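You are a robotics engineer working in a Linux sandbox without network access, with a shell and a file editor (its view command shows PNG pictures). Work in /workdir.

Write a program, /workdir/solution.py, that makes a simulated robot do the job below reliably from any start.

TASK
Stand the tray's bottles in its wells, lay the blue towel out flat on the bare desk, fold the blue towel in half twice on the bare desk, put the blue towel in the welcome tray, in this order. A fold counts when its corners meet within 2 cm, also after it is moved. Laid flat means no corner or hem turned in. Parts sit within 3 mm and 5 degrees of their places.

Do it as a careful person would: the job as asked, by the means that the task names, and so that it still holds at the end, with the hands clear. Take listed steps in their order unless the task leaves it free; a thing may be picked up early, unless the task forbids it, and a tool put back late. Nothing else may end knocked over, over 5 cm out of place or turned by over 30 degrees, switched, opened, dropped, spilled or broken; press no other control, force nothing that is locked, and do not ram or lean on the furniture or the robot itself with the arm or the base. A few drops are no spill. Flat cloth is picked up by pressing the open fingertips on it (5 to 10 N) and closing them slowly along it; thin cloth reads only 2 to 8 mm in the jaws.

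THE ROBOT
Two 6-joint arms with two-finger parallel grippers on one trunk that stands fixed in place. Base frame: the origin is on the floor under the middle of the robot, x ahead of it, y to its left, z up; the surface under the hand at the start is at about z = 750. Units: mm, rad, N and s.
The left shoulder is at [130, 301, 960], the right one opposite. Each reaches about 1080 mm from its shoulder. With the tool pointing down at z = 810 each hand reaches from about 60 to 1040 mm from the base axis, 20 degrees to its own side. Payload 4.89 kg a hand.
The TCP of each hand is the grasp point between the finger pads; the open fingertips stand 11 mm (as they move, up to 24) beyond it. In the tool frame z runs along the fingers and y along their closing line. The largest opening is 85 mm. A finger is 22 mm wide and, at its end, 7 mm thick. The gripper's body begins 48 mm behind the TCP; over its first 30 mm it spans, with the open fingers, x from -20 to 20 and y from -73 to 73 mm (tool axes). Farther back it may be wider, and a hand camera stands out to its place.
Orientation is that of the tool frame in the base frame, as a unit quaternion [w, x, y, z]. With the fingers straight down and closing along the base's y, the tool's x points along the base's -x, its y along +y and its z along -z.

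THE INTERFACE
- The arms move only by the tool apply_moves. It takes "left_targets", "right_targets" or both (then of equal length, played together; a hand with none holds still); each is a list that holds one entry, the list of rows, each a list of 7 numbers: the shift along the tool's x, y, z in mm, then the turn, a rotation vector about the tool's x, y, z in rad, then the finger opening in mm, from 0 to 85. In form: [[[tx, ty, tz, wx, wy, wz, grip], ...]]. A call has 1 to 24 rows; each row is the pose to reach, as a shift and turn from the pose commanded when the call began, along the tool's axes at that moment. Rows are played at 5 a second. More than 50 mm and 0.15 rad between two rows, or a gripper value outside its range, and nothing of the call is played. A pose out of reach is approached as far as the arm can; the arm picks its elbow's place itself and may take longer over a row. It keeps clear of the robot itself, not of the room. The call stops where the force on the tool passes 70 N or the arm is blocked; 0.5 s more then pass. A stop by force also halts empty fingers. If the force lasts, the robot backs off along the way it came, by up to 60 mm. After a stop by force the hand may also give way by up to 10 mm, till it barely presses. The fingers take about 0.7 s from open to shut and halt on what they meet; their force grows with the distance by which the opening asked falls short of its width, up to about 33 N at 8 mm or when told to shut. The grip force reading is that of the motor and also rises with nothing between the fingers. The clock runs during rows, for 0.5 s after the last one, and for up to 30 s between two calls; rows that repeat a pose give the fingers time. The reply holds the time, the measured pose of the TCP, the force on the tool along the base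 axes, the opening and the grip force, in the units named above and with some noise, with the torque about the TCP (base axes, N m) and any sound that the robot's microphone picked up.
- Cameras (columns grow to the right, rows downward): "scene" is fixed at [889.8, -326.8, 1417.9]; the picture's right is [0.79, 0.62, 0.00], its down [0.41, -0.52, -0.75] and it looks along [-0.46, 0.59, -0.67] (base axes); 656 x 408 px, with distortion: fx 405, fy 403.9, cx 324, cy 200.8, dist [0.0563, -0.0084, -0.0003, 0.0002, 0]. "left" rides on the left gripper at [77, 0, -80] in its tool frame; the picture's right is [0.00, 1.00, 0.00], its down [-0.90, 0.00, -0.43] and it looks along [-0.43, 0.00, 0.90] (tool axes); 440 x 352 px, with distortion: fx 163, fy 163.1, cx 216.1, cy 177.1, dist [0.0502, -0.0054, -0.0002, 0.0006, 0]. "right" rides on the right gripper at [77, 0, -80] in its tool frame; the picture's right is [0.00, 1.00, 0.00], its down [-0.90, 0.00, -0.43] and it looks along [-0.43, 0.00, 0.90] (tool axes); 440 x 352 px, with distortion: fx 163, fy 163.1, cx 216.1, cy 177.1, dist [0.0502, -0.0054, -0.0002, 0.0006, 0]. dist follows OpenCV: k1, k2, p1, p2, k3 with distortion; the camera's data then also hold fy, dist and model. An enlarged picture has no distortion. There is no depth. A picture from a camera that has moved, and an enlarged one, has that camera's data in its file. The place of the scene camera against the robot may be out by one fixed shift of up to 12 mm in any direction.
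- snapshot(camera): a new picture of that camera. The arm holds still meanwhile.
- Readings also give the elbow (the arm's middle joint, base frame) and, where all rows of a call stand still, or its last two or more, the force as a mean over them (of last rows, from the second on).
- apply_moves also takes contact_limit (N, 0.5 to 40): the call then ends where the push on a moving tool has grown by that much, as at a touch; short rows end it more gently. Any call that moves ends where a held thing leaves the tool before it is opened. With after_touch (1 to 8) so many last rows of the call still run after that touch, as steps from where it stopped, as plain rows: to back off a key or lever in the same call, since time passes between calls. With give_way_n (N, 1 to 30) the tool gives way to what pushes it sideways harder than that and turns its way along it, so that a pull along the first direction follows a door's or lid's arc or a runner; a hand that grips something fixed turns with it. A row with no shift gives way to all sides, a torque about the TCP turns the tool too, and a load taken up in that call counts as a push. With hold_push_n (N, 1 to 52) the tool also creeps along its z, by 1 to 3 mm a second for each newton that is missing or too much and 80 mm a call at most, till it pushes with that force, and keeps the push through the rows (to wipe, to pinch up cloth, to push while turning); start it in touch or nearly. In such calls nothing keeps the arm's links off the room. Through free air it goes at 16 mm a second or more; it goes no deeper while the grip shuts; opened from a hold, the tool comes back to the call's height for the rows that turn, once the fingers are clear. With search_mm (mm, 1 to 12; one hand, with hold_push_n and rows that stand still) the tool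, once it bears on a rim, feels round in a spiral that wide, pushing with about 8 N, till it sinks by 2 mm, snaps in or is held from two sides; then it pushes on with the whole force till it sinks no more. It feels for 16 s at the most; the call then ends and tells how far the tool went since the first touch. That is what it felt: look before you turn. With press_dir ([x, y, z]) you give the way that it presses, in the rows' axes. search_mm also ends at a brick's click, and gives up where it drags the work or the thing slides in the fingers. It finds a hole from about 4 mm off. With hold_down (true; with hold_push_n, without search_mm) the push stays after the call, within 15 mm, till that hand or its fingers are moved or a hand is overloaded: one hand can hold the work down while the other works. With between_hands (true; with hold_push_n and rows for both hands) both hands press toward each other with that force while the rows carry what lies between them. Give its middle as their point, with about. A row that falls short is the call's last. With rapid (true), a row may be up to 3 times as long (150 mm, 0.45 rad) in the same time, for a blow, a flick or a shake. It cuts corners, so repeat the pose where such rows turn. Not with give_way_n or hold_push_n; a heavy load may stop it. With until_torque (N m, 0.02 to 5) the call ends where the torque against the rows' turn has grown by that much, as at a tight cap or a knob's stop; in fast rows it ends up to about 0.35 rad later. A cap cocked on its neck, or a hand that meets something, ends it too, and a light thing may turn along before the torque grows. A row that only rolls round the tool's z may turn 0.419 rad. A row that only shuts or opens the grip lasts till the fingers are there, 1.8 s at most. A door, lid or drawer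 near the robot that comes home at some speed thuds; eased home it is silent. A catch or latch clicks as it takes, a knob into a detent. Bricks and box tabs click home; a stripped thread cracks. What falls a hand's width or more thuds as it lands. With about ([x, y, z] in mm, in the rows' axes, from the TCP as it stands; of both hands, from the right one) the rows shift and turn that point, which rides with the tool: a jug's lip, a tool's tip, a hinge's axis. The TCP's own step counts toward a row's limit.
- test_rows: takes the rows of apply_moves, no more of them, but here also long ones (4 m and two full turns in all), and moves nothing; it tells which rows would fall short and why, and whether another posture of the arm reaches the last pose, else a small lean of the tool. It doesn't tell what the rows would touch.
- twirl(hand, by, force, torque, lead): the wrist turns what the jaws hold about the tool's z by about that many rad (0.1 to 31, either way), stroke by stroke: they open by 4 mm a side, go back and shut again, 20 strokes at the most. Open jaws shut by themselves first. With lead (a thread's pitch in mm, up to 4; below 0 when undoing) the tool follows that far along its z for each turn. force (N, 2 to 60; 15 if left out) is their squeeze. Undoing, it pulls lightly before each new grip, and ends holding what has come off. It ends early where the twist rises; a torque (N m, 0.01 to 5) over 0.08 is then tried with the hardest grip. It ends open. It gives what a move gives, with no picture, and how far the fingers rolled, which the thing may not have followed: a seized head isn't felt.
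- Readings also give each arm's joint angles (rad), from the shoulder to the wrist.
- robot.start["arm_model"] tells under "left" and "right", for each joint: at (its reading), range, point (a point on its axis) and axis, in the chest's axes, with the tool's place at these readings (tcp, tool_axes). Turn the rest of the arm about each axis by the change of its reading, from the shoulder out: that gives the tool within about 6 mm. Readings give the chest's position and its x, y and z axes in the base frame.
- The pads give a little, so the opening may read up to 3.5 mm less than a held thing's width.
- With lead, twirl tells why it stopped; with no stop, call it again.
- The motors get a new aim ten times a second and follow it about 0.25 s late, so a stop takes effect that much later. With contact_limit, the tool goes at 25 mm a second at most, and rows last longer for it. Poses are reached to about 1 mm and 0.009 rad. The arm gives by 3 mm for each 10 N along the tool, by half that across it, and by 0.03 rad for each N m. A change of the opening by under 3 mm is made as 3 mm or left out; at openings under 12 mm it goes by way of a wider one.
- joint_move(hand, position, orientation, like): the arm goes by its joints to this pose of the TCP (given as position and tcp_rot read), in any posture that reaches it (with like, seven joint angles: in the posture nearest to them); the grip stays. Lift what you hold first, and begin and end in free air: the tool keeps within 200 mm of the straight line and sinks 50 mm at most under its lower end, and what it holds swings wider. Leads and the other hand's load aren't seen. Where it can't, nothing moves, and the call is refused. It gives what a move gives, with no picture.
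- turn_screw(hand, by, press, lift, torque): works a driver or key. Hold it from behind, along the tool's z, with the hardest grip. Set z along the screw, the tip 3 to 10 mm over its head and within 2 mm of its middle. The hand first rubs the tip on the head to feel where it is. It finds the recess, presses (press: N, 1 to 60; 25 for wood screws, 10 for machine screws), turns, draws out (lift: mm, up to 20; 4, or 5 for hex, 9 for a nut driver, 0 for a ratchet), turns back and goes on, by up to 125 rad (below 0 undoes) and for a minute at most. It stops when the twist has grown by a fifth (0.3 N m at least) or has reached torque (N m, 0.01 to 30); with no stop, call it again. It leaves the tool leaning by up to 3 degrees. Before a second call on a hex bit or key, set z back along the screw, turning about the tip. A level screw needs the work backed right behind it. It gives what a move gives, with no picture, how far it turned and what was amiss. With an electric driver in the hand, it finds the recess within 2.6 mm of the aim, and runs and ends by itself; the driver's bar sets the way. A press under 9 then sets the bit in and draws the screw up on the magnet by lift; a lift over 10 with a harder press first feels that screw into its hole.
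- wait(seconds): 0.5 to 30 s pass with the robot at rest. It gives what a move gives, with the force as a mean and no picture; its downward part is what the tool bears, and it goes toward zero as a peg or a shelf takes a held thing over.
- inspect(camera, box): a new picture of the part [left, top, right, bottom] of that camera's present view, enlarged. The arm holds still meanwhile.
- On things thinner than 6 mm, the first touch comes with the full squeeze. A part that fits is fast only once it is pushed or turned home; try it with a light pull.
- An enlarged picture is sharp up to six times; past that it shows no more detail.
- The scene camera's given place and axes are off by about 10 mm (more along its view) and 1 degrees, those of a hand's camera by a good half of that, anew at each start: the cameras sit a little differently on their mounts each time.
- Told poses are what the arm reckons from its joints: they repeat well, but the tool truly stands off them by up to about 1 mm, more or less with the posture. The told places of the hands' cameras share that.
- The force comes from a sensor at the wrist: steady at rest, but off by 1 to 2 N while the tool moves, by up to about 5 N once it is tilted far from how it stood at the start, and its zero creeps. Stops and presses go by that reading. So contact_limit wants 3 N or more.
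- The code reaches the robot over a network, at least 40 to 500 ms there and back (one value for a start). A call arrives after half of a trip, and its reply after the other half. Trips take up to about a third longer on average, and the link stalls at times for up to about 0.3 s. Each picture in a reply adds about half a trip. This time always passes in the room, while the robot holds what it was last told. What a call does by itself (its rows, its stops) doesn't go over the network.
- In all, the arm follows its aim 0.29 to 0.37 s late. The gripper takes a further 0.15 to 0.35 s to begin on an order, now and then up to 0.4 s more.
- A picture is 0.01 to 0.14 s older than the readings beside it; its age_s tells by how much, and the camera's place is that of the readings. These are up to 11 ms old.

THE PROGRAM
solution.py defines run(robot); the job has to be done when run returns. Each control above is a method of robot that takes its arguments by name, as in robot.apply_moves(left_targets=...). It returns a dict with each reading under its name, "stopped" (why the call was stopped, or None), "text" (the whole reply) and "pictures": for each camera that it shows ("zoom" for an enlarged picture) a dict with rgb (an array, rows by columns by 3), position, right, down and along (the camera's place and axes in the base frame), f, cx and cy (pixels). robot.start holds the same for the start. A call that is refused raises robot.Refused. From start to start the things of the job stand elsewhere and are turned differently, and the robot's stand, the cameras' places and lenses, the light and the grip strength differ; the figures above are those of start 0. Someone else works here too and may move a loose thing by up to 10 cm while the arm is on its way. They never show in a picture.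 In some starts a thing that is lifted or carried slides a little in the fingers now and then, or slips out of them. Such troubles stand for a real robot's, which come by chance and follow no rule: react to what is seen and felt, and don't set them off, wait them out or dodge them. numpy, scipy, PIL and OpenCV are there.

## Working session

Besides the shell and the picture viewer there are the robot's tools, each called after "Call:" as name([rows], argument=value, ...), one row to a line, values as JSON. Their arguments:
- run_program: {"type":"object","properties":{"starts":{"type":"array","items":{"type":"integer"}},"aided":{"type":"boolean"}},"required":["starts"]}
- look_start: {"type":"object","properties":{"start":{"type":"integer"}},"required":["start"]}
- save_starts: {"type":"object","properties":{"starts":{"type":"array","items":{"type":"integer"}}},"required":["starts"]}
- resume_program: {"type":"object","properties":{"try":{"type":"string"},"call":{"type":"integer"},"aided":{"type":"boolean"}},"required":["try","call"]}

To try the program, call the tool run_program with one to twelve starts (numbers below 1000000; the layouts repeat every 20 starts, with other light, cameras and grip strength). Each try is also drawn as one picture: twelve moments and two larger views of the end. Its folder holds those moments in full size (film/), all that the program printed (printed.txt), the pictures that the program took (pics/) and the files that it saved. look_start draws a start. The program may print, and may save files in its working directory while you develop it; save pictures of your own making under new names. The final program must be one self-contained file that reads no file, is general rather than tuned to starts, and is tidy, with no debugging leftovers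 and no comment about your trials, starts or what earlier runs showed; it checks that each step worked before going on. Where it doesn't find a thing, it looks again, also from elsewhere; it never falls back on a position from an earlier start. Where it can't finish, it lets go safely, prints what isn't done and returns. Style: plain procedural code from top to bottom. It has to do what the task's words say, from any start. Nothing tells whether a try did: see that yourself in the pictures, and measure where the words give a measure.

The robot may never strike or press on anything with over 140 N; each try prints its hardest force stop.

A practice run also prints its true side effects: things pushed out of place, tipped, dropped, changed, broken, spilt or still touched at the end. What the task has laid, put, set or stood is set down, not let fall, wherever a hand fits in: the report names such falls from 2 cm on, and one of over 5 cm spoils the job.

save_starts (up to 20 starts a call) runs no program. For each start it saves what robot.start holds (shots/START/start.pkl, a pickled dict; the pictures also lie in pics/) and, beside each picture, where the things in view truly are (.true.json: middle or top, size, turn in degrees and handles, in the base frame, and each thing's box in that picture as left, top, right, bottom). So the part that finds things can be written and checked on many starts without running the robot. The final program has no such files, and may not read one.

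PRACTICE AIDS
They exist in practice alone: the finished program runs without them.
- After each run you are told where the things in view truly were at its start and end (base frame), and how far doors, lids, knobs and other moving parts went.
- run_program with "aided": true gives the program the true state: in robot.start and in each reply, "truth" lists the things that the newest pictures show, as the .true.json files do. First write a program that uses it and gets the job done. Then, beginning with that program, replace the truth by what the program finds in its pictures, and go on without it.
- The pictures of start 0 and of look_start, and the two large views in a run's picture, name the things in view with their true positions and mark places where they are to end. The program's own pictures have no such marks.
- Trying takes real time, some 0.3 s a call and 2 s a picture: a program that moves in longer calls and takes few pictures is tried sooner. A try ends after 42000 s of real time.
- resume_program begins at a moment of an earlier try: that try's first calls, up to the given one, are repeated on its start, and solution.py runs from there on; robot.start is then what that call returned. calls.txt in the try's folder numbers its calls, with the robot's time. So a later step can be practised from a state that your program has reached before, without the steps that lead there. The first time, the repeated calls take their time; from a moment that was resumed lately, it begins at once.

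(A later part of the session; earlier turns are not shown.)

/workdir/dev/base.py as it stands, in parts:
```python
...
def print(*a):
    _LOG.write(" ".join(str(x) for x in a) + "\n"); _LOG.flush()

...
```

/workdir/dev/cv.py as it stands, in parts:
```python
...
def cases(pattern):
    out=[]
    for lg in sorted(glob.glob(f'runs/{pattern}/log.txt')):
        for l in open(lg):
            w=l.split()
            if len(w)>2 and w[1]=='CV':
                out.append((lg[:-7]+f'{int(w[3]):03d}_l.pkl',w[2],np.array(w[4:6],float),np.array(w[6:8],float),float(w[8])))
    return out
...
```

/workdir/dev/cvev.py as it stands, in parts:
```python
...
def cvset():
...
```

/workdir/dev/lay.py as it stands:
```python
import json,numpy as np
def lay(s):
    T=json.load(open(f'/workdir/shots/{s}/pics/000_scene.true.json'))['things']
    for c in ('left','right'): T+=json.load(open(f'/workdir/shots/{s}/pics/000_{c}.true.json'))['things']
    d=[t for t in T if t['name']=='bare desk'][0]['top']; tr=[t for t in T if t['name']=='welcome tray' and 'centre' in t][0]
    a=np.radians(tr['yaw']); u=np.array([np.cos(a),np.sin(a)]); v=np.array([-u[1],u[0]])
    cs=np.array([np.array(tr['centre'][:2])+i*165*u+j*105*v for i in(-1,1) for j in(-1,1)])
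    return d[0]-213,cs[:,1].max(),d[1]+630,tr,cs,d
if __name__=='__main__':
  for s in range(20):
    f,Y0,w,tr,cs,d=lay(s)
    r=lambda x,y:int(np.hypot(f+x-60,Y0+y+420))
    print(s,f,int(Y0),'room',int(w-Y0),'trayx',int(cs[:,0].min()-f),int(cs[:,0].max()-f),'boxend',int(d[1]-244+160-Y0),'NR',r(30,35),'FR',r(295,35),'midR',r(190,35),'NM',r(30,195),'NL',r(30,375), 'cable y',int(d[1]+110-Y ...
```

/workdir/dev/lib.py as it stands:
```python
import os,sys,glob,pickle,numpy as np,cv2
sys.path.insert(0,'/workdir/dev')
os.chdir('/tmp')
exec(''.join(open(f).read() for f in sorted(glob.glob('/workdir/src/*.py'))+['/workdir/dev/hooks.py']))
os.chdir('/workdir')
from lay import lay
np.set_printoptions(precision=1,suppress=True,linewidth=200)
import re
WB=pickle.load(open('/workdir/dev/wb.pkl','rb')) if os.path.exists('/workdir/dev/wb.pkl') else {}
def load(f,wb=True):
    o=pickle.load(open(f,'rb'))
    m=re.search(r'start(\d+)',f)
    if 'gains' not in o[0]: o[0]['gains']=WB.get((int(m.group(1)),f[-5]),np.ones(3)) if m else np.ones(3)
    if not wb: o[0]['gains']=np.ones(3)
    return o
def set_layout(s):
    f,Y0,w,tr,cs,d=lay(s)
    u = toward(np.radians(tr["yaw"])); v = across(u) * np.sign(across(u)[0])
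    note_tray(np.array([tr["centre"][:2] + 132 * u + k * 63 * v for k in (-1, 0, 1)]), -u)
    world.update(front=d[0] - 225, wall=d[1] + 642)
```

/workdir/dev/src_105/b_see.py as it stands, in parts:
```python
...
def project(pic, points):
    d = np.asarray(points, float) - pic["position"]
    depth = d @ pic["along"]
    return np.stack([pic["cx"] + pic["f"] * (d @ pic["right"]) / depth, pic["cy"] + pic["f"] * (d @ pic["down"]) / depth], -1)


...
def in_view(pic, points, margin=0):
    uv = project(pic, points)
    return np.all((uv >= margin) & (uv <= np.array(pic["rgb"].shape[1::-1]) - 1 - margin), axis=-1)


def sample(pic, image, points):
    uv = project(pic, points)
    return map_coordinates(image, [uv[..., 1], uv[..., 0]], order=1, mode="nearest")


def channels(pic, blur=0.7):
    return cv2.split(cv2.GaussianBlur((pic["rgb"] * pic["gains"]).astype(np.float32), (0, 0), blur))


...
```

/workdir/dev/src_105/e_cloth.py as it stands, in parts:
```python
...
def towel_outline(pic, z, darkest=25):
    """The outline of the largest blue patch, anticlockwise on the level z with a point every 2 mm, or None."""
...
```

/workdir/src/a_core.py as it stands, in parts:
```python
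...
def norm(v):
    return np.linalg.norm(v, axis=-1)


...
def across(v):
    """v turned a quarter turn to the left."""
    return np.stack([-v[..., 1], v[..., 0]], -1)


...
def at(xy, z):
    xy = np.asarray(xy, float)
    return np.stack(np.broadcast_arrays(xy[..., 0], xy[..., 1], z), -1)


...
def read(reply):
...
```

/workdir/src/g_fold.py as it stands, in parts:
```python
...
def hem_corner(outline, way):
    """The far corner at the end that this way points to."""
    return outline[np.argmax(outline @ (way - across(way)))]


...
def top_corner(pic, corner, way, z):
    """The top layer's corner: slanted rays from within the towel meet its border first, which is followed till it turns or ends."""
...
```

```bash
cd /workdir && cat dev/hooks.py | head -220; cat dev/cvev.py; grep -n "CV tray\|stack\|lag \[.*\] \[" runs/106_start652/log.txt | cut -c1-250
```

```text
import pickle, time
D = {"n": 0, "log": open("log.txt", "w"), "t": 0}

def log(*a):
    D["log"].write(f"{D['t']:.0f} " + " ".join(str(x) for x in a) + "\n"); D["log"].flush()

def rel(P):
    P = np.array(P, float)
    P[..., 0] -= world.get("front", 0); P[..., 1] -= world.get("tray_end", 0)
    return str(P.round().astype(int).tolist()).replace(" ", "")

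def dev_read(reply):
    D["n"] += 1
    D["t"] = reply.get("t", D["t"])
    if reply.get("truth"):
        D["truth"] = reply["truth"]
    if reply.get("stopped") and "changed by as much" not in reply["stopped"]:
        log("STOP", reply["stopped"][:150], hands())
    D["last"] = reply

def hands():
    return " ".join(f"{h[0]}{rel(hand[h]['p'])}o={hand[h]['opening']}" for h in HANDS)

def dev_keep(h, pic):
    pickle.dump((pic, D.get("truth"), {h: dict(hand[h]) for h in HANDS}, {k: v for k, v in world.items() if k != "robot"}), open(f"{D['n'] - 1:03d}_{h[0]}.pkl", "wb"))

def truth(name):
    return [t for t in D.get("truth", []) if t["name"] == name]

def towel_truth():
    t = truth("blue towel")
    if not t: return ""
    c = np.array(t[0]['own_corners'])
    d = norm(c[:, None] - c)
    extra = f" SPREAD {d.max():.0f}" if d.max() < 80 else f" PAIRS {np.sort(d, 1)[:, 1].max():.0f}" if np.sort(d, 1)[:, 1].max() < 50 else ""
    return f"open {t[0]['lies_open']} top {t[0]['top_z']:.0f} {rel(c)}{extra}"

def tray_truth(wells, bottles):
    T = [t for t in truth("welcome tray") if "centre" in t]
    out = ""
    if T:
        a = np.radians(T[0]["yaw"]); c = np.array(T[0]["centre"][:2]) + 132 * toward(a)
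        out += f"wellerr {(wells.mean(0) - c).round(1)}"
        W = [c + k * 63 * across(toward(a)) for k in (-1, 0, 1)]
        for t in truth("mouthwash bottle"):
            p = np.array(t["centre"][:2])
            e = min([b - p for b in bottles], key=norm).round() if bottles else None
            out += f" | z{t['centre'][2]:.0f} t{t['tilt']} w{min(norm(w - p) for w in W):.0f}"
    return out

def held_truth():
    T = truth("mouthwash bottle")
    if not T: return ""
    b = min(T, key=lambda t: norm(np.array(t["centre"][:2]) - hand["right"]["p"][:2]))
    return f"held {(np.array(b['centre']) - hand['right']['p']).round()} tilt {b['tilt']}"

def fold_report(tag, outline, way):
    middle, along, length = fold_frame(outline, way)
    local = (outline - middle) @ np.c_[along, across(along)]
    widths = [round(np.ptp(local[np.abs(local[:, 0] - s * (length / 2 - 25)) < 10, 1])) for s in (-1, 0, 1)]
    extra = ""
    if truth("blue towel"):
        c = np.array(truth("blue towel")[0]["own_corners"]); c = c[np.argsort(c[:, 2])]
        l = (c[:, :2] - middle) @ np.c_[along, across(along)]
        if tag == "FOLD1":
            ends = [l[l[:, 0] * s > 0] for s in (-1, 1)]
            extra = "top-bottom " + " ".join(str((e[-1] - e[0]).round().astype(int).tolist()) for e in ends if len(e))
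        else:
            d = l - l.mean(0)
            extra = f"along {d[:, 0].round().astype(int).tolist()} across {d[:, 1].round().astype(int).tolist()} XY {norm(l[:, None] - l).max():.0f} 3D {norm(c[:, None] - c).max():.0f}"
        extra += f" z {(c[:, 2] - 750).astype(int).tolist()}"
    log(tag, f"call {D['n'] - 1} len {length:.0f} widths {widths} sides {as_rectangle(outline)[1].round().astype(int).tolist()} area {area(outline) / TOWEL_LONG / TOWEL_SHORT:.3f}", extra)

def dev_border(*a):
    D["border"] = a

class Enough(Exception):
    pass

def dev_round(outline):
    D["round"] = D.get("round", 0) + 1
    if "rounds" in P and (D["round"] > P["rounds"] or D["round"] > 1 and area(outline) < P.get("least", 0) * TOWEL_AREA):
        raise Enough()
exec(open('/workdir/dev/lib.py').read())
def cvset():
    if os.path.exists('/tmp/cv.pkl'): return pickle.load(open('/tmp/cv.pkl','rb'))
    S=[]
    for d in sorted(glob.glob('runs/*')):
        if not os.path.exists(d+'/log.txt'): continue
        for l in open(d+'/log.txt'):
            m=re.search(r' CV (f1l|desk|tray) ',l)
            if not m: continue
            n,*v=l.split()[3:]; v=np.array(v,float); way=v[2:4]
            try: pic,tr,hd,w=load(f'{d}/{int(n):03d}_l.pkl')
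            except Exception: continue
            floor=756 if m.group(1)=='tray' else 750
            o=towel_outline(pic,floor+4,8)
            if o is None: continue
            c=hem_corner(o,way)
            C=np.array([t for t in tr if t['name']=='blue towel'][0]['own_corners']); C=C[norm(C[:,:2]-c)<100]
            if not len(C): continue
            S.append((f'{d}/{int(n):03d}_l.pkl',m.group(1),pic,c,way,floor+(12 if m.group(1)=='f1l' else 26),C[np.argmax(C[:,2])]))
    pickle.dump(S,open('/tmp/cv.pkl','wb')); return S
def variant(pic,corner,way,z,wb,wc,thr,sig=0.5):
    alongs, sides = np.arange(-75, 25, 0.33)[:, None, None], np.arange(26, -50, -0.33)[:, None]
    rays = corner + alongs * way + (sides - alongs / 2) * across(way)
    size = pic["f"] / norm(pic["position"] - at(corner, z))
    r,g,b=np.log(np.array(channels(pic))+8)
    sharpness = size * sum(gaussian_gradient_magnitude(x, sig * size, mode="nearest") for x in (wb*b,wc*(b-r)))
    edges = (sample(pic, sharpness, at(rays, z)) > thr) & in_view(pic, at(rays, z), 4)
    edges[-1] = True
    first = median_filter(edges.argmax(0), 15, mode="nearest")
    count = np.r_[first[3:] - first[:-3] > 9, True].argmax() + 1
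    D['b']=rays[first,np.arange(len(first))],count,sharpness
    return hem_corner(rays[np.minimum(first[:count] + 5, len(rays) - 1), np.arange(count)], way)
if __name__=='__main__':
    S=cvset(); print(len(S))
    for par in eval(sys.argv[1]):
        E=np.array([(variant(pic,c,way,z,*par)-t[:2])@np.c_[way,across(way)] for f,k,pic,c,way,z,t in S])
        e=norm(E-np.median(E,0)); print(par,np.median(E,0),np.percentile(e,[50,90,97,100]),(e>4).sum(),(e>8).sum(),[round(x) for x,s in zip(e,S) if s[1]=='f1l'])
        if len(sys.argv)>2: print([(s[0][5:],x.round().tolist()) for s,x,n in zip(S,E,e) if n>5])
68:378 lag [ 0. 17.] [0. 0.]
77:414 lag [-1. -0.] [0. 0.]
98:490 CV tray 214 645.8 238.3 0.0517 0.9987 776.0
100:490 lag [-6. 11.] [0. 0.]
108:526 CV tray 228 645.0 239.4 0.0439 0.999 776.0
110:526 lag [16. -2.] [0. 0.]
118:561 CV tray 242 656.4 232.5 0.0796 0.9968 776.0
120:561 lag [-3.  2.] [0. 0.]
```

```bash
cd /workdir && cat dev/lib.py; cat dev/cv.py; cat dev/b.sh dev/final.sh; sed -n 95,125p runs/106_start652/log.txt | cut -c1-250
```

```text
import os,sys,glob,pickle,numpy as np,cv2
sys.path.insert(0,'/workdir/dev')
os.chdir('/tmp')
exec(''.join(open(f).read() for f in sorted(glob.glob('/workdir/src/*.py'))+['/workdir/dev/hooks.py']))
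os.chdir('/workdir')
from lay import lay
np.set_printoptions(precision=1,suppress=True,linewidth=200)
import re
WB=pickle.load(open('/workdir/dev/wb.pkl','rb')) if os.path.exists('/workdir/dev/wb.pkl') else {}
def load(f,wb=True):
    o=pickle.load(open(f,'rb'))
    m=re.search(r'start(\d+)',f)
    if 'gains' not in o[0]: o[0]['gains']=WB.get((int(m.group(1)),f[-5]),np.ones(3)) if m else np.ones(3)
    if not wb: o[0]['gains']=np.ones(3)
    return o
def set_layout(s):
    f,Y0,w,tr,cs,d=lay(s)
    u = toward(np.radians(tr["yaw"])); v = across(u) * np.sign(across(u)[0])
    note_tray(np.array([tr["centre"][:2] + 132 * u + k * 63 * v for k in (-1, 0, 1)]), -u)
    world.update(front=d[0] - 225, wall=d[1] + 642)
exec(open('/workdir/dev/lib.py').read())
def cases(pattern):
    out=[]
    for lg in sorted(glob.glob(f'runs/{pattern}/log.txt')):
        for l in open(lg):
            w=l.split()
            if len(w)>2 and w[1]=='CV':
                out.append((lg[:-7]+f'{int(w[3]):03d}_l.pkl',w[2],np.array(w[4:6],float),np.array(w[6:8],float),float(w[8])))
    return out
def grid_of(corner,way,z,step=0.3):
    inward=across(way)*np.sign(way[1])
    a,s=np.arange(-85,25,step),np.arange(-25,55,step)
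    return a,s,at(corner+a[None,:,None]*way+s[:,None,None]*inward,z),inward
#!/bin/bash
# dev/b.sh "params" [extra files]
cd /workdir; echo -e "\nP = dict($1)" > /tmp/p.py; shift
dev/mk.sh src/*.py dev/hooks.py dev/folds.py /tmp/p.py "$@"
#!/bin/bash
cd /workdir; cat src/*.py | grep -v '# dev$' > ${1:-solution.py}; python3 -m py_compile ${1:-solution.py} && echo built
486 TRAY call 212 len 202 widths [153, 150, 148] sides [201, 152, 194, 138] area 0.253 along [-3, -4, -4, 10] across [-5, 1, 2, 2] XY 14 3D 24 z [9, 15, 21, 28]
486 in tray [[-95.0, -65.0], [105.0, -79.0], [111.0, 72.0], [-82.0, 72.0]]
486 size [204. 153.] 1.01
490 CV tray 214 645.8 238.3 0.0517 0.9987 776.0
490 STACK [-7, -2] true [[4, 5], [5, -1], [5, -2], [-9, -2]] z [3, 9, 15, 22] XY 14 3D 24
490 lag [-6. 11.] [0. 0.]
495 still 0
498 down l[172,-52,797]o=40.1 r[-43,-868,1060]o=85.2 [-0.5, 0.3, 0.9] -10.0
507 top layer l[171,-69,798]o=4.1 r[-43,-868,1060]o=85.2 [-0.4, 1.4, 1.7]
521 survey 29 open 0.26 top 790 [[199,-33,759],[200,-32,781],[206,-32,771],[204,-32,765]] SPREAD 22
521 TRAY call 226 len 196 widths [152, 150, 152] sides [197, 151, 193, 140] area 0.248 along [1, 0, 0, 0] across [-3, 2, 4, -2] XY 7 3D 22 z [9, 15, 21, 31]
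521 in tray [[-89.0, -68.0], [108.0, -78.0], [111.0, 73.0], [-82.0, 72.0]]
521 size [199. 152.] 0.99
526 CV tray 228 645.0 239.4 0.0439 0.999 776.0
526 STACK [5, 21] true [[5, 5], [6, 0], [6, -2], [6, 4]] z [3, 9, 15, 25] XY 7 3D 22
526 lag [16. -2.] [0. 0.]
531 still 0
533 down l[152,-41,797]o=40.3 r[-43,-868,1060]o=85.2 [-0.4, 0.4, 1.0] -11.0
542 top layer l[151,-57,798]o=6.5 r[-43,-868,1060]o=85.2 [-0.1, 1.9, 2.8]
556 survey 30 open 0.26 top 788 [[199,-34,759],[213,-41,780],[215,-37,770],[204,-33,765]] SPREAD 26
556 TRAY call 240 len 196 widths [162, 154, 152] sides [196, 163, 191, 142] area 0.255 along [-2, -3, 0, 4] across [-9, -4, 7, 6] XY 16 3D 26 z [9, 15, 20, 30]
556 in tray [[-94.0, -68.0], [101.0, -90.0], [110.0, 73.0], [-81.0, 74.0]]
556 size [197. 162.] 1.02
561 CV tray 242 656.4 232.5 0.0796 0.9968 776.0
561 STACK [2, 1] true [[8, 15], [9, 10], [6, -1], [2, 1]] z [3, 9, 14, 24] XY 16 3D 26
561 lag [-3.  2.] [0. 0.]
563 still 0
563 PAT 756.0 start [[1.4, -4.9, 6.0], [-1.7, -16.2, 11.0], [-5.9, -14.5, 21.0]]
569 PAT 756.0 pat [[1.6, -6.9, 5.0], [-1.5, -19.2, 10.0], [-6.4, -20.6, 19.0]]
575 PAT 756.0 pat [[1.6, -6.9, 5.0], [-1.3, -21.2, 10.0], [-7.2, -22.6, 18.0]]
579 survey 30 open 0.27 top 788 [[197,-34,759],[219,-43,777],[218,-37,769],[204,-33,764]] SPREAD 30
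```

```bash
cd /workdir && cat > dev/tc.py <<'EOF'
exec(open('/workdir/dev/cv.py').read())
def show(f,kind,corner,way,z):
    pic,tr,hd,w=load(f)
    floor=756 if kind=='tray' else 750
    o=towel_outline(pic,floor+4,8); c=hem_corner(o,way); zz=floor+(12 if kind=='f1l' else 26)
    top=top_corner(pic,c,way,zz)
    b,count,sh=D['border']
    img=np.ascontiguousarray(pic['rgb'][:,:,::-1]).copy()
    s=cv2.cvtColor(np.clip(sh/0.32*255,0,255).astype(np.uint8),cv2.COLOR_GRAY2BGR)
    for im in (img,s):
        for i,p in enumerate(b):
            if i%3==0: cv2.circle(im,tuple(project(pic,at(p,zz)).round().astype(int).ravel()[:2].tolist()),1,(0,255,0) if i<count else (0,0,255),-1)
        cv2.circle(im,tuple(project(pic,at(top,zz)).round().astype(int).ravel()[:2].tolist()),6,(0,255,255),1)
    return np.hstack([img,s])
if __name__=='__main__':
    C=[c for c in cases(sys.argv[1]) if any(f'/{int(n):03d}_' in c[0] for n in sys.argv[2:])]
    cv2.imwrite('view/a.png',np.vstack([show(*c) for c in C]))
EOF
grep -n "^def " src/b_see.py; python3 dev/tc.py 106_start652 228
```

```text
5:def corrected(pic, fix):
12:def picture(h, box):
19:def view_pose(target, distance, yaw, lean):
24:def look_at(h, target, distance, half_width, yaw=0.0, lean=0.26):
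34:def project(pic, points):
40:def on_level(pic, pixels, z):
47:def in_view(pic, points, margin=0):
52:def sample(pic, image, points):
57:def channels(pic, blur=0.7):
61:def level_grid(pic, z, step):
69:def towel_mask(pic, darkest=25):
74:def well_middle(pic, image, middle):
86:def empty_wells(pic):
101:def row_of_three(points):
110:def bottle_masks(pic):
119:def caps(pic):
```

View /workdir/view/a.png

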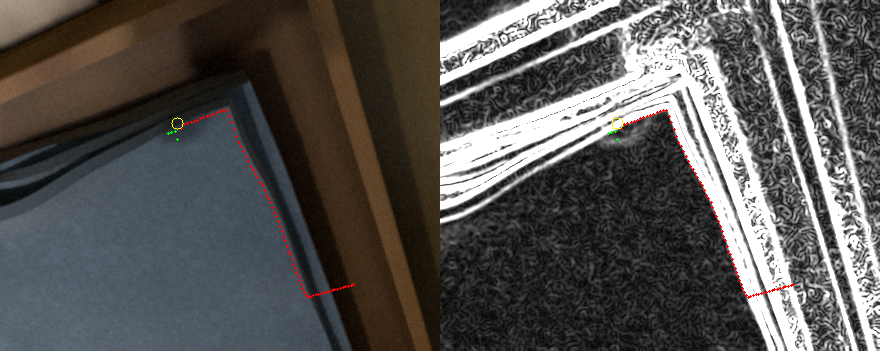

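```bash
cd /workdir && rm -f /tmp/cv.pkl && cat > dev/cvev2.py <<'EOF'
exec(open('/workdir/dev/cvev.py').read().split("def variant")[0])
from scipy.ndimage import label, grey_closing, binary_propagation
def prep(pic,corner,way,z):
    alongs, sides = np.arange(-75, 25, 0.33)[:, None, None], np.arange(26, -50, -0.33)[:, None]
    rays = corner + alongs * way + (sides - alongs / 2) * across(way)
    size = pic["f"] / norm(pic["position"] - at(corner, z))
    r, _, b = np.log(np.array(channels(pic)) + 8)
    sharpness = size * sum(gaussian_gradient_magnitude(shade, 0.5 * size, mode="nearest") for shade in (b, 3 * (b - r)))
    return rays.astype(np.float32),(sample(pic, sharpness, at(rays, z))*in_view(pic, at(rays, z), 4)).astype(np.float32)
def variant(rays,s,way,thr,strong,close):
    edges = s>thr
    if strong: edges=binary_propagation(s>strong,mask=edges)
    edges[-1] = True
    first = median_filter(edges.argmax(0), 15, mode="nearest")
    if close: first=grey_closing(first,close,mode="nearest")
    count = np.r_[first[3:] - first[:-3] > 9, True].argmax() + 1
    return hem_corner(rays[np.minimum(first[:count] + 5, len(rays) - 1), np.arange(count)], way)
if __name__=='__main__':
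    if os.path.exists('/tmp/cv2.pkl'): S=pickle.load(open('/tmp/cv2.pkl','rb'))
    else:
        S=[(f,k,*prep(pic,c,way,z),way,t) for f,k,pic,c,way,z,t in cvset()]; pickle.dump(S,open('/tmp/cv2.pkl','wb'))
    print(len(S))
    for par in eval(sys.argv[1]):
        E=np.array([(variant(rays,s,way,*par)-t[:2])@np.c_[way,across(way)] for f,k,rays,s,way,t in S])
        e=norm(E-np.median(E,0)); print(par,np.median(E,0),np.percentile(e,[50,90,97,100]),(e>4).sum(),(e>8).sum())
        if len(sys.argv)>2: print([(s[0][5:],s[1],x.round().tolist()) for s,x,n in zip(S,E,e) if n>6])
EOF
rm -f /tmp/cv2.pkl; time python3 dev/cvev2.py "[(0.16,0,0),(0.16,0.25,0),(0.16,0.32,0),(0.16,0.5,0),(0.18,0.32,0),(0.2,0.32,0),(0.16,0,25),(0.16,0.32,25)]" v
```

```text
755
(0.16, 0, 0) [0.4 0.3] [ 1.4  3.3  5.7 86. ] 47 20
[('053_start18/024_l.pkl', 'f1l', [0.0, -15.0]), ('061_start10/223_l.pkl', 'tray', [-13.0, -2.0]), ('069_start101/158_l.pkl', 'desk', [-13.0, -6.0]), ('069_start101/164_l.pkl', 'desk', [-13.0, -7.0]), ('069_start101/170_l.pkl', 'desk', [-11.0, -7.0]), ('069_start101/176_l.pkl', 'desk', [-11.0, -7.0]), ('069_start101/182_l.pkl', 'desk', [-13.0, -7.0]), ('069_start101/188_l.pkl', 'desk', [-12.0, -7.0]), ('069_start101/194_l.pkl', 'desk', [-12.0, -7.0]), ('069_start101/200_l.pkl', 'desk', [-12.0, -6.0]), ('076_start130/285_l.pkl', 'tray', [-11.0, 3.0]), ('076_start130/293_l.pkl', 'tray', [-9.0, 3.0]), ('094_start204/283_l.pkl', 'tray', [-7.0, 2.0]), ('099_start427/300_l.pkl', 'f1l', [-6.0, -14.0]), ('099_start427/434_l.pkl', 'desk', [-22.0, -4.0]), ('099_start437/469_l.pkl', 'tray', [-15.0, -2.0]), ('099_start437/479_l.pkl', 'tray', [-16.0, -1.0]), ('103_start528/183_l.pkl', 'desk', [-86.0, -1.0]), ('103_start537/456_l.pkl', 'tray', [-7.0, 4.0]), ('103_start558/128_l.pkl', 'f1l',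 [-3.0, -12.0]), ('106_start652/228_l.pkl', 'tray', [-1.0, 16.0])]
(0.16, 0.25, 0) [0.4 0.3] [ 1.4  3.3  5.7 24.1] 47 20
[('053_start18/024_l.pkl', 'f1l', [0.0, -15.0]), ('061_start10/223_l.pkl', 'tray', [-13.0, -2.0]), ('069_start101/158_l.pkl', 'desk', [-13.0, -7.0]), ('069_start101/164_l.pkl', 'desk', [-13.0, -7.0]), ('069_start101/170_l.pkl', 'desk', [-11.0, -7.0]), ('069_start101/176_l.pkl', 'desk', [-11.0, -7.0]), ('069_start101/182_l.pkl', 'desk', [-13.0, -7.0]), ('069_start101/188_l.pkl', 'desk', [-12.0, -7.0]), ('069_start101/194_l.pkl', 'desk', [-12.0, -7.0]), ('069_start101/200_l.pkl', 'desk', [-12.0, -6.0]), ('076_start130/285_l.pkl', 'tray', [-11.0, 3.0]), ('076_start130/293_l.pkl', 'tray', [-9.0, 3.0]), ('094_start204/283_l.pkl', 'tray', [-7.0, 2.0]), ('098_start407/185_l.pkl', 'f1l', [1.0, -12.0]), ('099_start427/300_l.pkl', 'f1l', [-6.0, -14.0]), ('099_start427/434_l.pkl', 'desk', [-22.0, -5.0]), ('099_start437/469_l.pkl', 'tray', [-15.0, -2.0]), ('099_start437/479_l.pkl', 'tray', [-16.0, -1.0]), ('103_start528/183_l.pkl', 'desk', [-13.0, -20.0]), ('103_start537/456_l.pkl', 'tray', [-7.0, 4.0]), ('103_start558/128_l.pkl', 'f1l', [-3.0, -12.0])]
(0.16, 0.32, 0) [0.4 0.3] [ 1.4  3.3  5.7 24.1] 47 20
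[('053_start18/024_l.pkl', 'f1l', [0.0, -15.0]), ('061_start10/223_l.pkl', 'tray', [-13.0, -2.0]), ('069_start101/158_l.pkl', 'desk', [-13.0, -7.0]), ('069_start101/164_l.pkl', 'desk', [-13.0, -7.0]), ('069_start101/170_l.pkl', 'desk', [-11.0, -7.0]), ('069_start101/176_l.pkl', 'desk', [-11.0, -7.0]), ('069_start101/182_l.pkl', 'desk', [-13.0, -7.0]), ('069_start101/188_l.pkl', 'desk', [-12.0, -7.0]), ('069_start101/194_l.pkl', 'desk', [-12.0, -7.0]), ('069_start101/200_l.pkl', 'desk', [-12.0, -6.0]), ('076_start130/285_l.pkl', 'tray', [-11.0, 3.0]), ('076_start130/293_l.pkl', 'tray', [-9.0, 3.0]), ('094_start204/283_l.pkl', 'tray', [-7.0, 2.0]), ('098_start407/185_l.pkl', 'f1l', [1.0, -12.0]), ('099_start427/300_l.pkl', 'f1l', [-6.0, -14.0]), ('099_start427/434_l.pkl', 'desk', [-22.0, -5.0]), ('099_start437/469_l.pkl', 'tray', [-15.0, -2.0]), ('099_start437/479_l.pkl', 'tray', [-16.0, -1.0]), ('103_start528/183_l.pkl', 'desk', [-13.0, -20.0]), ('103_start537/456_l.pkl', 'tray', [-7.0, 4.0]), ('103_start558/128_l.pkl', 'f1l', [-3.0, -12.0])]
(0.16, 0.5, 0) [0.4 0.3] [ 1.4  3.3  5.7 24.1] 47 20
[('053_start18/024_l.pkl', 'f1l', [0.0, -15.0]), ('061_start10/223_l.pkl', 'tray', [-13.0, -2.0]), ('069_start101/158_l.pkl', 'desk', [-13.0, -7.0]), ('069_start101/164_l.pkl', 'desk', [-13.0, -8.0]), ('069_start101/170_l.pkl', 'desk', [-11.0, -7.0]), ('069_start101/176_l.pkl', 'desk', [-11.0, -7.0]), ('069_start101/182_l.pkl', 'desk', [-13.0, -7.0]), ('069_start101/188_l.pkl', 'desk', [-12.0, -7.0]), ('069_start101/194_l.pkl', 'desk', [-12.0, -9.0]), ('069_start101/200_l.pkl', 'desk', [-12.0, -6.0]), ('076_start130/285_l.pkl', 'tray', [-11.0, 3.0]), ('076_start130/293_l.pkl', 'tray', [-9.0, 3.0]), ('094_start204/283_l.pkl', 'tray', [-7.0, 2.0]), ('098_start407/185_l.pkl', 'f1l', [1.0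, -12.0]), ('099_start427/300_l.pkl', 'f1l', [-6.0, -14.0]), ('099_start427/434_l.pkl', 'desk', [-22.0, -5.0]), ('099_start437/469_l.pkl', 'tray', [-15.0, -2.0]), ('099_start437/479_l.pkl', 'tray', [-16.0, -1.0]), ('103_start528/183_l.pkl', 'desk', [-13.0, -20.0]), ('103_start537/456_l.pkl', 'tray', [-7.0, 4.0]), ('103_start558/128_l.pkl', 'f1l', [-3.0, -12.0])]
(0.18, 0.32, 0) [0.5 0.2] [ 1.4  3.3  5.8 24.1] 51 20
[('053_start18/024_l.pkl', 'f1l', [0.0, -15.0]), ('061_start10/223_l.pkl', 'tray', [-13.0, -2.0]), ('069_start101/158_l.pkl', 'desk', [-13.0, -7.0]), ('069_start101/164_l.pkl', 'desk', [-13.0, -7.0]), ('069_start101/170_l.pkl', 'desk', [-11.0, -7.0]), ('069_start101/176_l.pkl', 'desk', [-11.0, -7.0]), ('069_start101/182_l.pkl', 'desk', [-13.0, -7.0]), ('069_start101/188_l.pkl', 'desk', [-12.0, -7.0]), ('069_start101/194_l.pkl', 'desk', [-12.0, -7.0]), ('069_start101/200_l.pkl', 'desk', [-12.0, -7.0]), ('076_start130/285_l.pkl', 'tray', [-11.0, 2.0]), ('076_start130/293_l.pkl', 'tray', [-9.0, 2.0]), ('094_start204/283_l.pkl', 'tray', [-6.0, 2.0]), ('098_start407/185_l.pkl', 'f1l', [1.0, -12.0]), ('099_start427/300_l.pkl', 'f1l', [-6.0, -14.0]), ('099_start427/434_l.pkl', 'desk', [-22.0, -5.0]), ('099_start437/469_l.pkl', 'tray', [-15.0, -2.0]), ('099_start437/479_l.pkl', 'tray', [-16.0, -1.0]), ('103_start528/183_l.pkl', 'desk', [-13.0, -20.0]), ('103_start537/456_l.pkl', 'tray', [-7.0, 4.0]), ('103_start558/128_l.pkl', 'f1l', [-3.0, -12.0])]
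(0.2, 0.32, 0) [0.5 0.2] [ 1.4  3.3  5.9 24.4] 52 20
[('053_start18/024_l.pkl', 'f1l', [0.0, -15.0]), ('061_start10/223_l.pkl', 'tray', [-13.0, -2.0]), ('069_start101/158_l.pkl', 'desk', [-13.0, -7.0]), ('069_start101/164_l.pkl', 'desk', [-13.0, -7.0]), ('069_start101/170_l.pkl', 'desk', [-11.0, -7.0]), ('069_start101/176_l.pkl', 'desk', [-11.0, -7.0]), ('069_start101/182_l.pkl', 'desk', [-13.0, -7.0]), ('069_start101/188_l.pkl', 'desk', [-12.0, -7.0]), ('069_start101/194_l.pkl', 'desk', [-12.0, -7.0]), ('069_start101/200_l.pkl', 'desk', [-12.0, -7.0]), ('069_start113/704_l.pkl', 'desk', [4.0, -5.0]), ('076_start130/285_l.pkl', 'tray', [-11.0, 2.0]), ('076_start130/293_l.pkl', 'tray', [-9.0, 2.0]), ('094_start204/283_l.pkl', 'tray', [-6.0, 2.0]), ('098_start400/163_l.pkl', 'desk', [-5.0, -2.0]), ('098_start407/185_l.pkl', 'f1l', [1.0, -12.0]), ('099_start427/300_l.pkl', 'f1l', [-6.0, -14.0]), ('099_start427/434_l.pkl', 'desk', [-22.0, -5.0]), ('099_start437/469_l.pkl', 'tray', [-15.0, -2.0]), ('099_start437/479_l.pkl', 'tray', [-16.0, -1.0]), ('103_start528/183_l.pkl', 'desk', [-13.0, -20.0]), ('103_start537/456_l.pkl', 'tray', [-7.0, 4.0]), ('103_start558/128_l.pkl', 'f1l', [-3.0, -12.0])]
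(0.16, 0, 25) [0.4 0.3] [ 1.4  3.3  5.5 86.1] 46 19
[('053_start18/024_l.pkl', 'f1l', [0.0, -15.0]), ('061_start10/223_l.pkl', 'tray', [-13.0, -2.0]), ('069_start101/158_l.pkl', 'desk', [-13.0, -6.0]), ('069_start101/164_l.pkl', 'desk', [-13.0, -7.0]), ('069_start101/170_l.pkl', 'desk', [-11.0, -7.0]), ('069_start101/176_l.pkl', 'desk', [-11.0, -7.0]), ('069_start101/182_l.pkl', 'desk', [-13.0, -7.0]), ('069_start101/188_l.pkl', 'desk', [-12.0, -7.0]), ('069_start101/194_l.pkl', 'desk', [-12.0, -7.0]), ('069_start101/200_l.pkl', 'desk', [-12.0, -6.0]), ('076_start130/285_l.pkl', 'tray', [-11.0, 3.0]), ('076_start130/293_l.pkl', 'tray', [-9.0, 3.0]), ('094_start204/283_l.pkl', 'tray', [-7.0, 2.0]), ('099_start427/300_l.pkl', 'f1l', [-6.0, -14.0]), ('099_start427/434_l.pkl', 'desk', [-22.0, -4.0]), ('099_start437/469_l.pkl', 'tray', [-15.0, -2.0]), ('099_start437/479_l.pkl', 'tray', [-16.0, -1.0]), ('103_start528/183_l.pkl', 'desk', [-86.0, -3.0]), ('103_start537/456_l.pkl', 'tray', [-7.0, 4.0]), ('103_start558/128_l.pkl', 'f1l', [-3.0, -12.0])]
(0.16, 0.32, 25) [0.4 0.3] [ 1.4  3.3  6.5 24.1] 49 22
[('053_start18/024_l.pkl', 'f1l', [0.0, -15.0]), ('054_start18/027_l.pkl', 'tray', [-5.0, -14.0]), ('061_start10/223_l.pkl', 'tray', [-13.0, -2.0]), ('069_start101/158_l.pkl', 'desk', [-13.0, -7.0]), ('069_start101/164_l.pkl', 'desk', [-13.0, -7.0]), ('069_start101/170_l.pkl', 'desk', [-11.0, -7.0]), ('069_start101/176_l.pkl', 'desk', [-11.0, -7.0]), ('069_start101/182_l.pkl', 'desk', [-13.0, -7.0]), ('069_start101/188_l.pkl', 'desk', [-12.0, -7.0]), ('069_start101/194_l.pkl', 'desk', [-12.0, -7.0]), ('069_start101/200_l.pkl', 'desk', [-12.0, -6.0]), ('076_start130/285_l.pkl', 'tray', [-11.0, 3.0]), ('076_start130/293_l.pkl', 'tray', [-9.0, 3.0]), ('094_start204/283_l.pkl', 'tray',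 [-7.0, 2.0]), ('098_start407/185_l.pkl', 'f1l', [1.0, -12.0]), ('099_start427/300_l.pkl', 'f1l', [-6.0, -14.0]), ('099_start427/434_l.pkl', 'desk', [-22.0, -5.0]), ('099_start437/469_l.pkl', 'tray', [-15.0, -2.0]), ('099_start437/479_l.pkl', 'tray', [-16.0, -1.0]), ('099_start437/606_l.pkl', 'desk', [-12.0, -16.0]), ('103_start528/183_l.pkl', 'desk', [-13.0, -20.0]), ('103_start537/456_l.pkl', 'tray', [-7.0, 4.0]), ('103_start558/128_l.pkl', 'f1l', [-3.0, -12.0])]
real	0m24.745s
user	0m18.392s
sys	0m4.317s
```

```bash
cd /workdir && ls runs/106_start649/ | head -100 | tr '\n' ' '; cat dev/seq.py; cat > dev/surv.py <<'EOF'
exec(open('/workdir/dev/lib.py').read())
ims=[]
for f in sorted(glob.glob(f'runs/{sys.argv[1]}/*_l.pkl'),key=lambda f:int(os.path.basename(f)[:-6])):
    pic,tr,hd,w=load(f)
    if hd['left']['p'][2]>1040 and 'front' in w:
        im=cv2.resize(np.ascontiguousarray(pic['rgb'][:,:,::-1]),(330,264)); cv2.putText(im,os.path.basename(f)[:-6],(4,16),0,0.5,(0,255,255),1); ims.append(im)
a,b=int(sys.argv[2]),int(sys.argv[3]); ims=ims[a:b]
while len(ims)%4: ims.append(ims[0]*0)
cv2.imwrite('view/a.png',np.vstack([np.hstack(ims[i:i+4]) for i in range(0,len(ims),4)]))
EOF
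python3 dev/surv.py 106_start649 0 16
```

```text
003_r.pkl 005_r.pkl 007_r.pkl 009_r.pkl 011_r.pkl 013_r.pkl 016_l.pkl 018_l.pkl 020_l.pkl 022_l.pkl 024_l.pkl 027_r.pkl 030_l.pkl 033_r.pkl 035_r.pkl 037_r.pkl 041_r.pkl 050_r.pkl 052_r.pkl 054_r.pkl 058_r.pkl 066_r.pkl 068_r.pkl 070_r.pkl 074_r.pkl 082_r.pkl 085_l.pkl 089_l.pkl 108_l.pkl 110_l.pkl 126_l.pkl 129_l.pkl 148_l.pkl 151_l.pkl 168_l.pkl 171_l.pkl 188_l.pkl 191_l.pkl 209_l.pkl 213_l.pkl 231_l.pkl 233_l.pkl 250_l.pkl 252_l.pkl 261_l.pkl 264_l.pkl 281_l.pkl 284_l.pkl 300_l.pkl 304_l.pkl 323_l.pkl 326_l.pkl 342_l.pkl 345_l.pkl 361_l.pkl 364_l.pkl 380_l.pkl 384_l.pkl 388_l.pkl 392_l.pkl calls.txt film film.png log.txt pics printed.txt solution.py import sys,glob,numpy as np,cv2
d=sys.argv[1]; n=int(sys.argv[2]); tiles=[]
for f in sorted(glob.glob(f'/workdir/runs/{d}/pics/*_zoom.png'))[-n:]:
    t=cv2.resize(cv2.imread(f),(480,384),interpolation=cv2.INTER_CUBIC); t=np.clip(t*(150/np.percentile(t,90)),0,255).astype(np.uint8)
    cv2.putText(t,f[-12:-9],(5,20),0,0.7,(255,255,255),2); tiles.append(t)
while len(tiles)%4: tiles.append(tiles[0]*0)
cv2.imwrite('/workdir/view/'+(sys.argv[3] if len(sys.argv)>3 else 'a')+'.png',np.vstack([np.hstack(tiles[i:i+4]) for i in range(0,len(tiles),4)]))
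```

View /workdir/view/a.png

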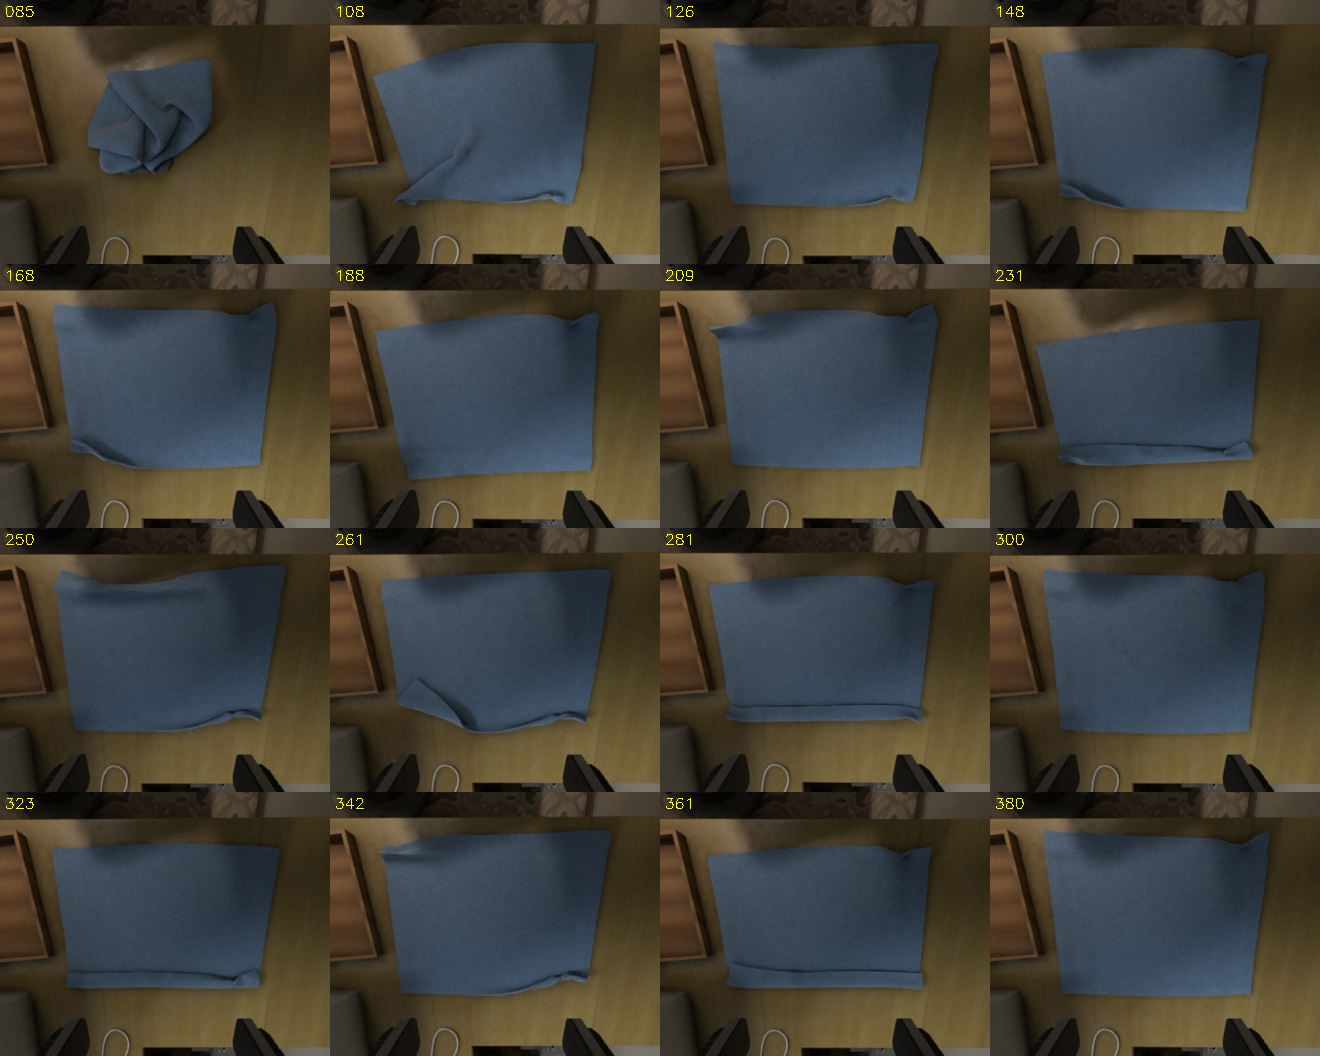

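```bash
cd /workdir && for f in dev/r_knot.py dev/r_knot2.py dev/r_knot3.py dev/notch.py; do echo "## $f $(date -r $f +%d-%H:%M)"; cat $f; done; ls -dt runs/* | head -80 | tr '\n' ' '
```

```text
## dev/r_knot.py 04-06:17

def closeups(p, views=((0, 0.26), (-1.57, -0.2))):
    for yaw, lean in views:
        look_at("left", at(p, 760), 170, 60, yaw, lean)

def begin(robot):
    world["robot"] = robot
    read(robot.start)
    for h in HANDS:
        hand[h]["grip"] = 85
    dev_begin(robot)

def run(robot):
    begin(robot)
    outline = survey()
    c = np.array(truth("blue towel")[0]["own_corners"])[:, :2]
    a, b = c[P["ends"][0]], c[P["ends"][1]]
    along = unit(b - a)
    pts = np.array([a + P["ins"][0] * along, b - P["ins"][1] * along]) + P.get("deep", 24) * across(along)
    poses = pair_poses(*pts, 36, 1.3)
    pinch(poses, 36)
    hang_taut()
    for i in range(P["n"]):
        move("left", hand["left"]["p"] + [0, 7, 0], speed=20, rest=3)
        f = D["last"]["left_force"]
        log("pull", hands(), f, D["last"]["right_force"])
        if i % 2 == 0:
            picture("left", [60, 0, 380, 256])
        if min(hand[h]["opening"] for h in HANDS) < 1.2:
            put_towel_down(); survey()
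            return
        if norm(f) > P["most"]:
            break
    move("left", hand["right"]["p"] + [0, 372, 0], speed=40)
    lay_toward_robot()
    lies_flat(survey())
## dev/r_knot2.py 04-06:26

def run(robot):
    world["robot"] = robot
    read(robot.start)
    dev_begin(robot)
    for X, Y, yaw, width, kind in P["acts"]:
        R = down(yaw)
        p = at(on_desk(X, Y), DESK + tip_length(width))
        if kind == "pinch":
            pinch({"left": (p, R)}, width)
            picture("left", [110, 130, 330, 306])
            p = hand["left"]["p"]
            travel({"left": [(p + 30 * UP, None, None), (p, None, None)]}, speed=60)
            let_go(["left"], 50, np.zeros(2))
        else:
            travel({"left": [rise("left", 860), (at(p, 860), R, 0), (p + 45 * UP, None, None)]}, rest=2)
            touch_down("left", p[2] - 15, kind)
            log("act", hands(), D["last"]["left_force"])
            picture("left", [110, 130, 330, 306])
            route({"left": [rise("left", 860)]}, speed=80)
        lies_flat(survey())
## dev/r_knot3.py 04-06:30

def run(robot):
    world["robot"] = robot
    read(robot.start)
    dev_begin(robot)
    h = "left"
    for X, Y, yaw, width, most in P["acts"]:
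        R = down(yaw)
        p = at(on_desk(X, Y), DESK + tip_length(width))
        travel({h: [rise(h, 860), (at(p, 860), R, width), (p + 25 * UP, None, None)]}, rest=1)
        touch_down(h, p[2] - 10)
        rows = [(hand[h]["p"], R, grip) for grip in (width, width, *np.linspace(width - 4, 15, 6), 15, 15)]
        play({h: rows}, hold_push_n=7)
        log("ask 15", hands(), D["last"]["left_gripper_force"])
        for ask in (12, 9, 6, 3, 0):
            if D["last"]["left_gripper_force"] > most:
                break
            route({h: [(None, None, ask)]}, rest=2)
            log("ask", ask, hands(), D["last"]["left_gripper_force"], D["last"]["left_force"])
        p = hand["left"]["p"]
        log(route({"left": [(p + 36 * UP, None, None)]}, speed=60, rest=2), hands(), D["last"]["left_gripper_force"])
        picture("left", [110, 130, 330, 306])
        route({"left": [(p + 6 * UP, None, None)]}, speed=60)
        let_go(["left"], 50, np.zeros(2))
        lies_flat(survey())
    for ask in (15, 12, 9, 6, 3, 0):
        route({h: [(None, None, ask)]}, rest=2)
        log("empty", ask, hands(), D["last"]["left_gripper_force"])
## dev/notch.py 04-16:47
import sys; sys.path.insert(0,'/workdir/dev')
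from lib import *
R=[]
for f in sorted(glob.glob('/workdir/runs/09[1-9]*/log.txt')+glob.glob('/workdir/runs/10*/log.txt')+glob.glob('/workdir/runs/07[0-9]*/log.txt')):
    L=open(f).read().split('\n')
    for i,l in enumerate(L):
        m=re.search(r'=== first_fold (\d+)',l)
        if not m: continue
        p=f[:-7]+'%03d_l.pkl'%int(m.group(1))
        if not os.path.exists(p): continue
        pic,tr,hd,w=load(p)
        t=[x for x in tr or [] if x['name']=='blue towel']
        if not t: continue
        o=towel_outline(pic,754)
        if o is None: continue
        hull=cv2.convexHull(o.astype(np.float32))
        notch=max(cv2.pointPolygonTest(hull,tuple(q),True) for q in o)
        a,b=np.roll(o,20,0),np.roll(o,-20,0); u=(b-a)/norm(b-a)[:,None]
        kink=((o-a)*across(u)).sum(1).max()
        nx=next((x for x in L[i:] if ' FOLD1 ' in x),'')
        R.append((round(kink,1),round(notch,1),f.split('/')[3],m.group(1),round(t[0]['top_z']),int(np.array(t[0]['own_corners'])[:,2].max()),t[0]['lies_open'],nx[nx.find('top-b')+10:]))
R.sort(reverse=True); print(len(R))
for r in R[:22]: print(*r)
print('--- high'); 
for r in sorted(R,key=lambda r:-r[4])[:20]: print(*r)
runs/106_start657 runs/106_start649 runs/106_start658 runs/106_start647 runs/106_start652 runs/106_start642 runs/106_start644 runs/106_start640 runs/106_start643 runs/106_start645 runs/106_start650 runs/106_start655 runs/105_start638 runs/105_start629 runs/105_start634 runs/105_start627 runs/105_start636 runs/105_start626 runs/105_start639 runs/105_start637 runs/105_start628 runs/105_start631 runs/105_start620 runs/105_start621 runs/104_start607 runs/104_start608 runs/104_start617 runs/104_start603 runs/104_start604 runs/104_start613 runs/104_start618 runs/104_start612 runs/104_start602 runs/104_start610 runs/104_start615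 runs/104_start605 runs/103_start528 runs/103_start537 runs/103_start527 runs/103_start526 runs/103_start530 runs/103_start535 runs/103_start558 runs/103_start557 runs/103_start532 runs/103_start522 runs/103_start524 runs/103_start538 runs/102_start214 runs/101_start514 runs/101_start519 runs/101_start510 runs/101_start507 runs/101_start517 runs/101_start508 runs/101_start518 runs/101_start500 runs/101_start509 runs/101_start506 runs/101_start511 runs/101_start501 runs/100_start477 runs/100_start446 runs/100_start452 runs/100_start451 runs/100_start455 runs/100_start456 runs/100_start440 runs/100_start442 runs/100_start444 runs/100_start443 runs/100_start448 runs/100_start478 runs/099_start437 runs/099_start421 runs/099_start427 runs/099_start433 runs/099_start429 runs/099_start425 runs/099_start439 
```

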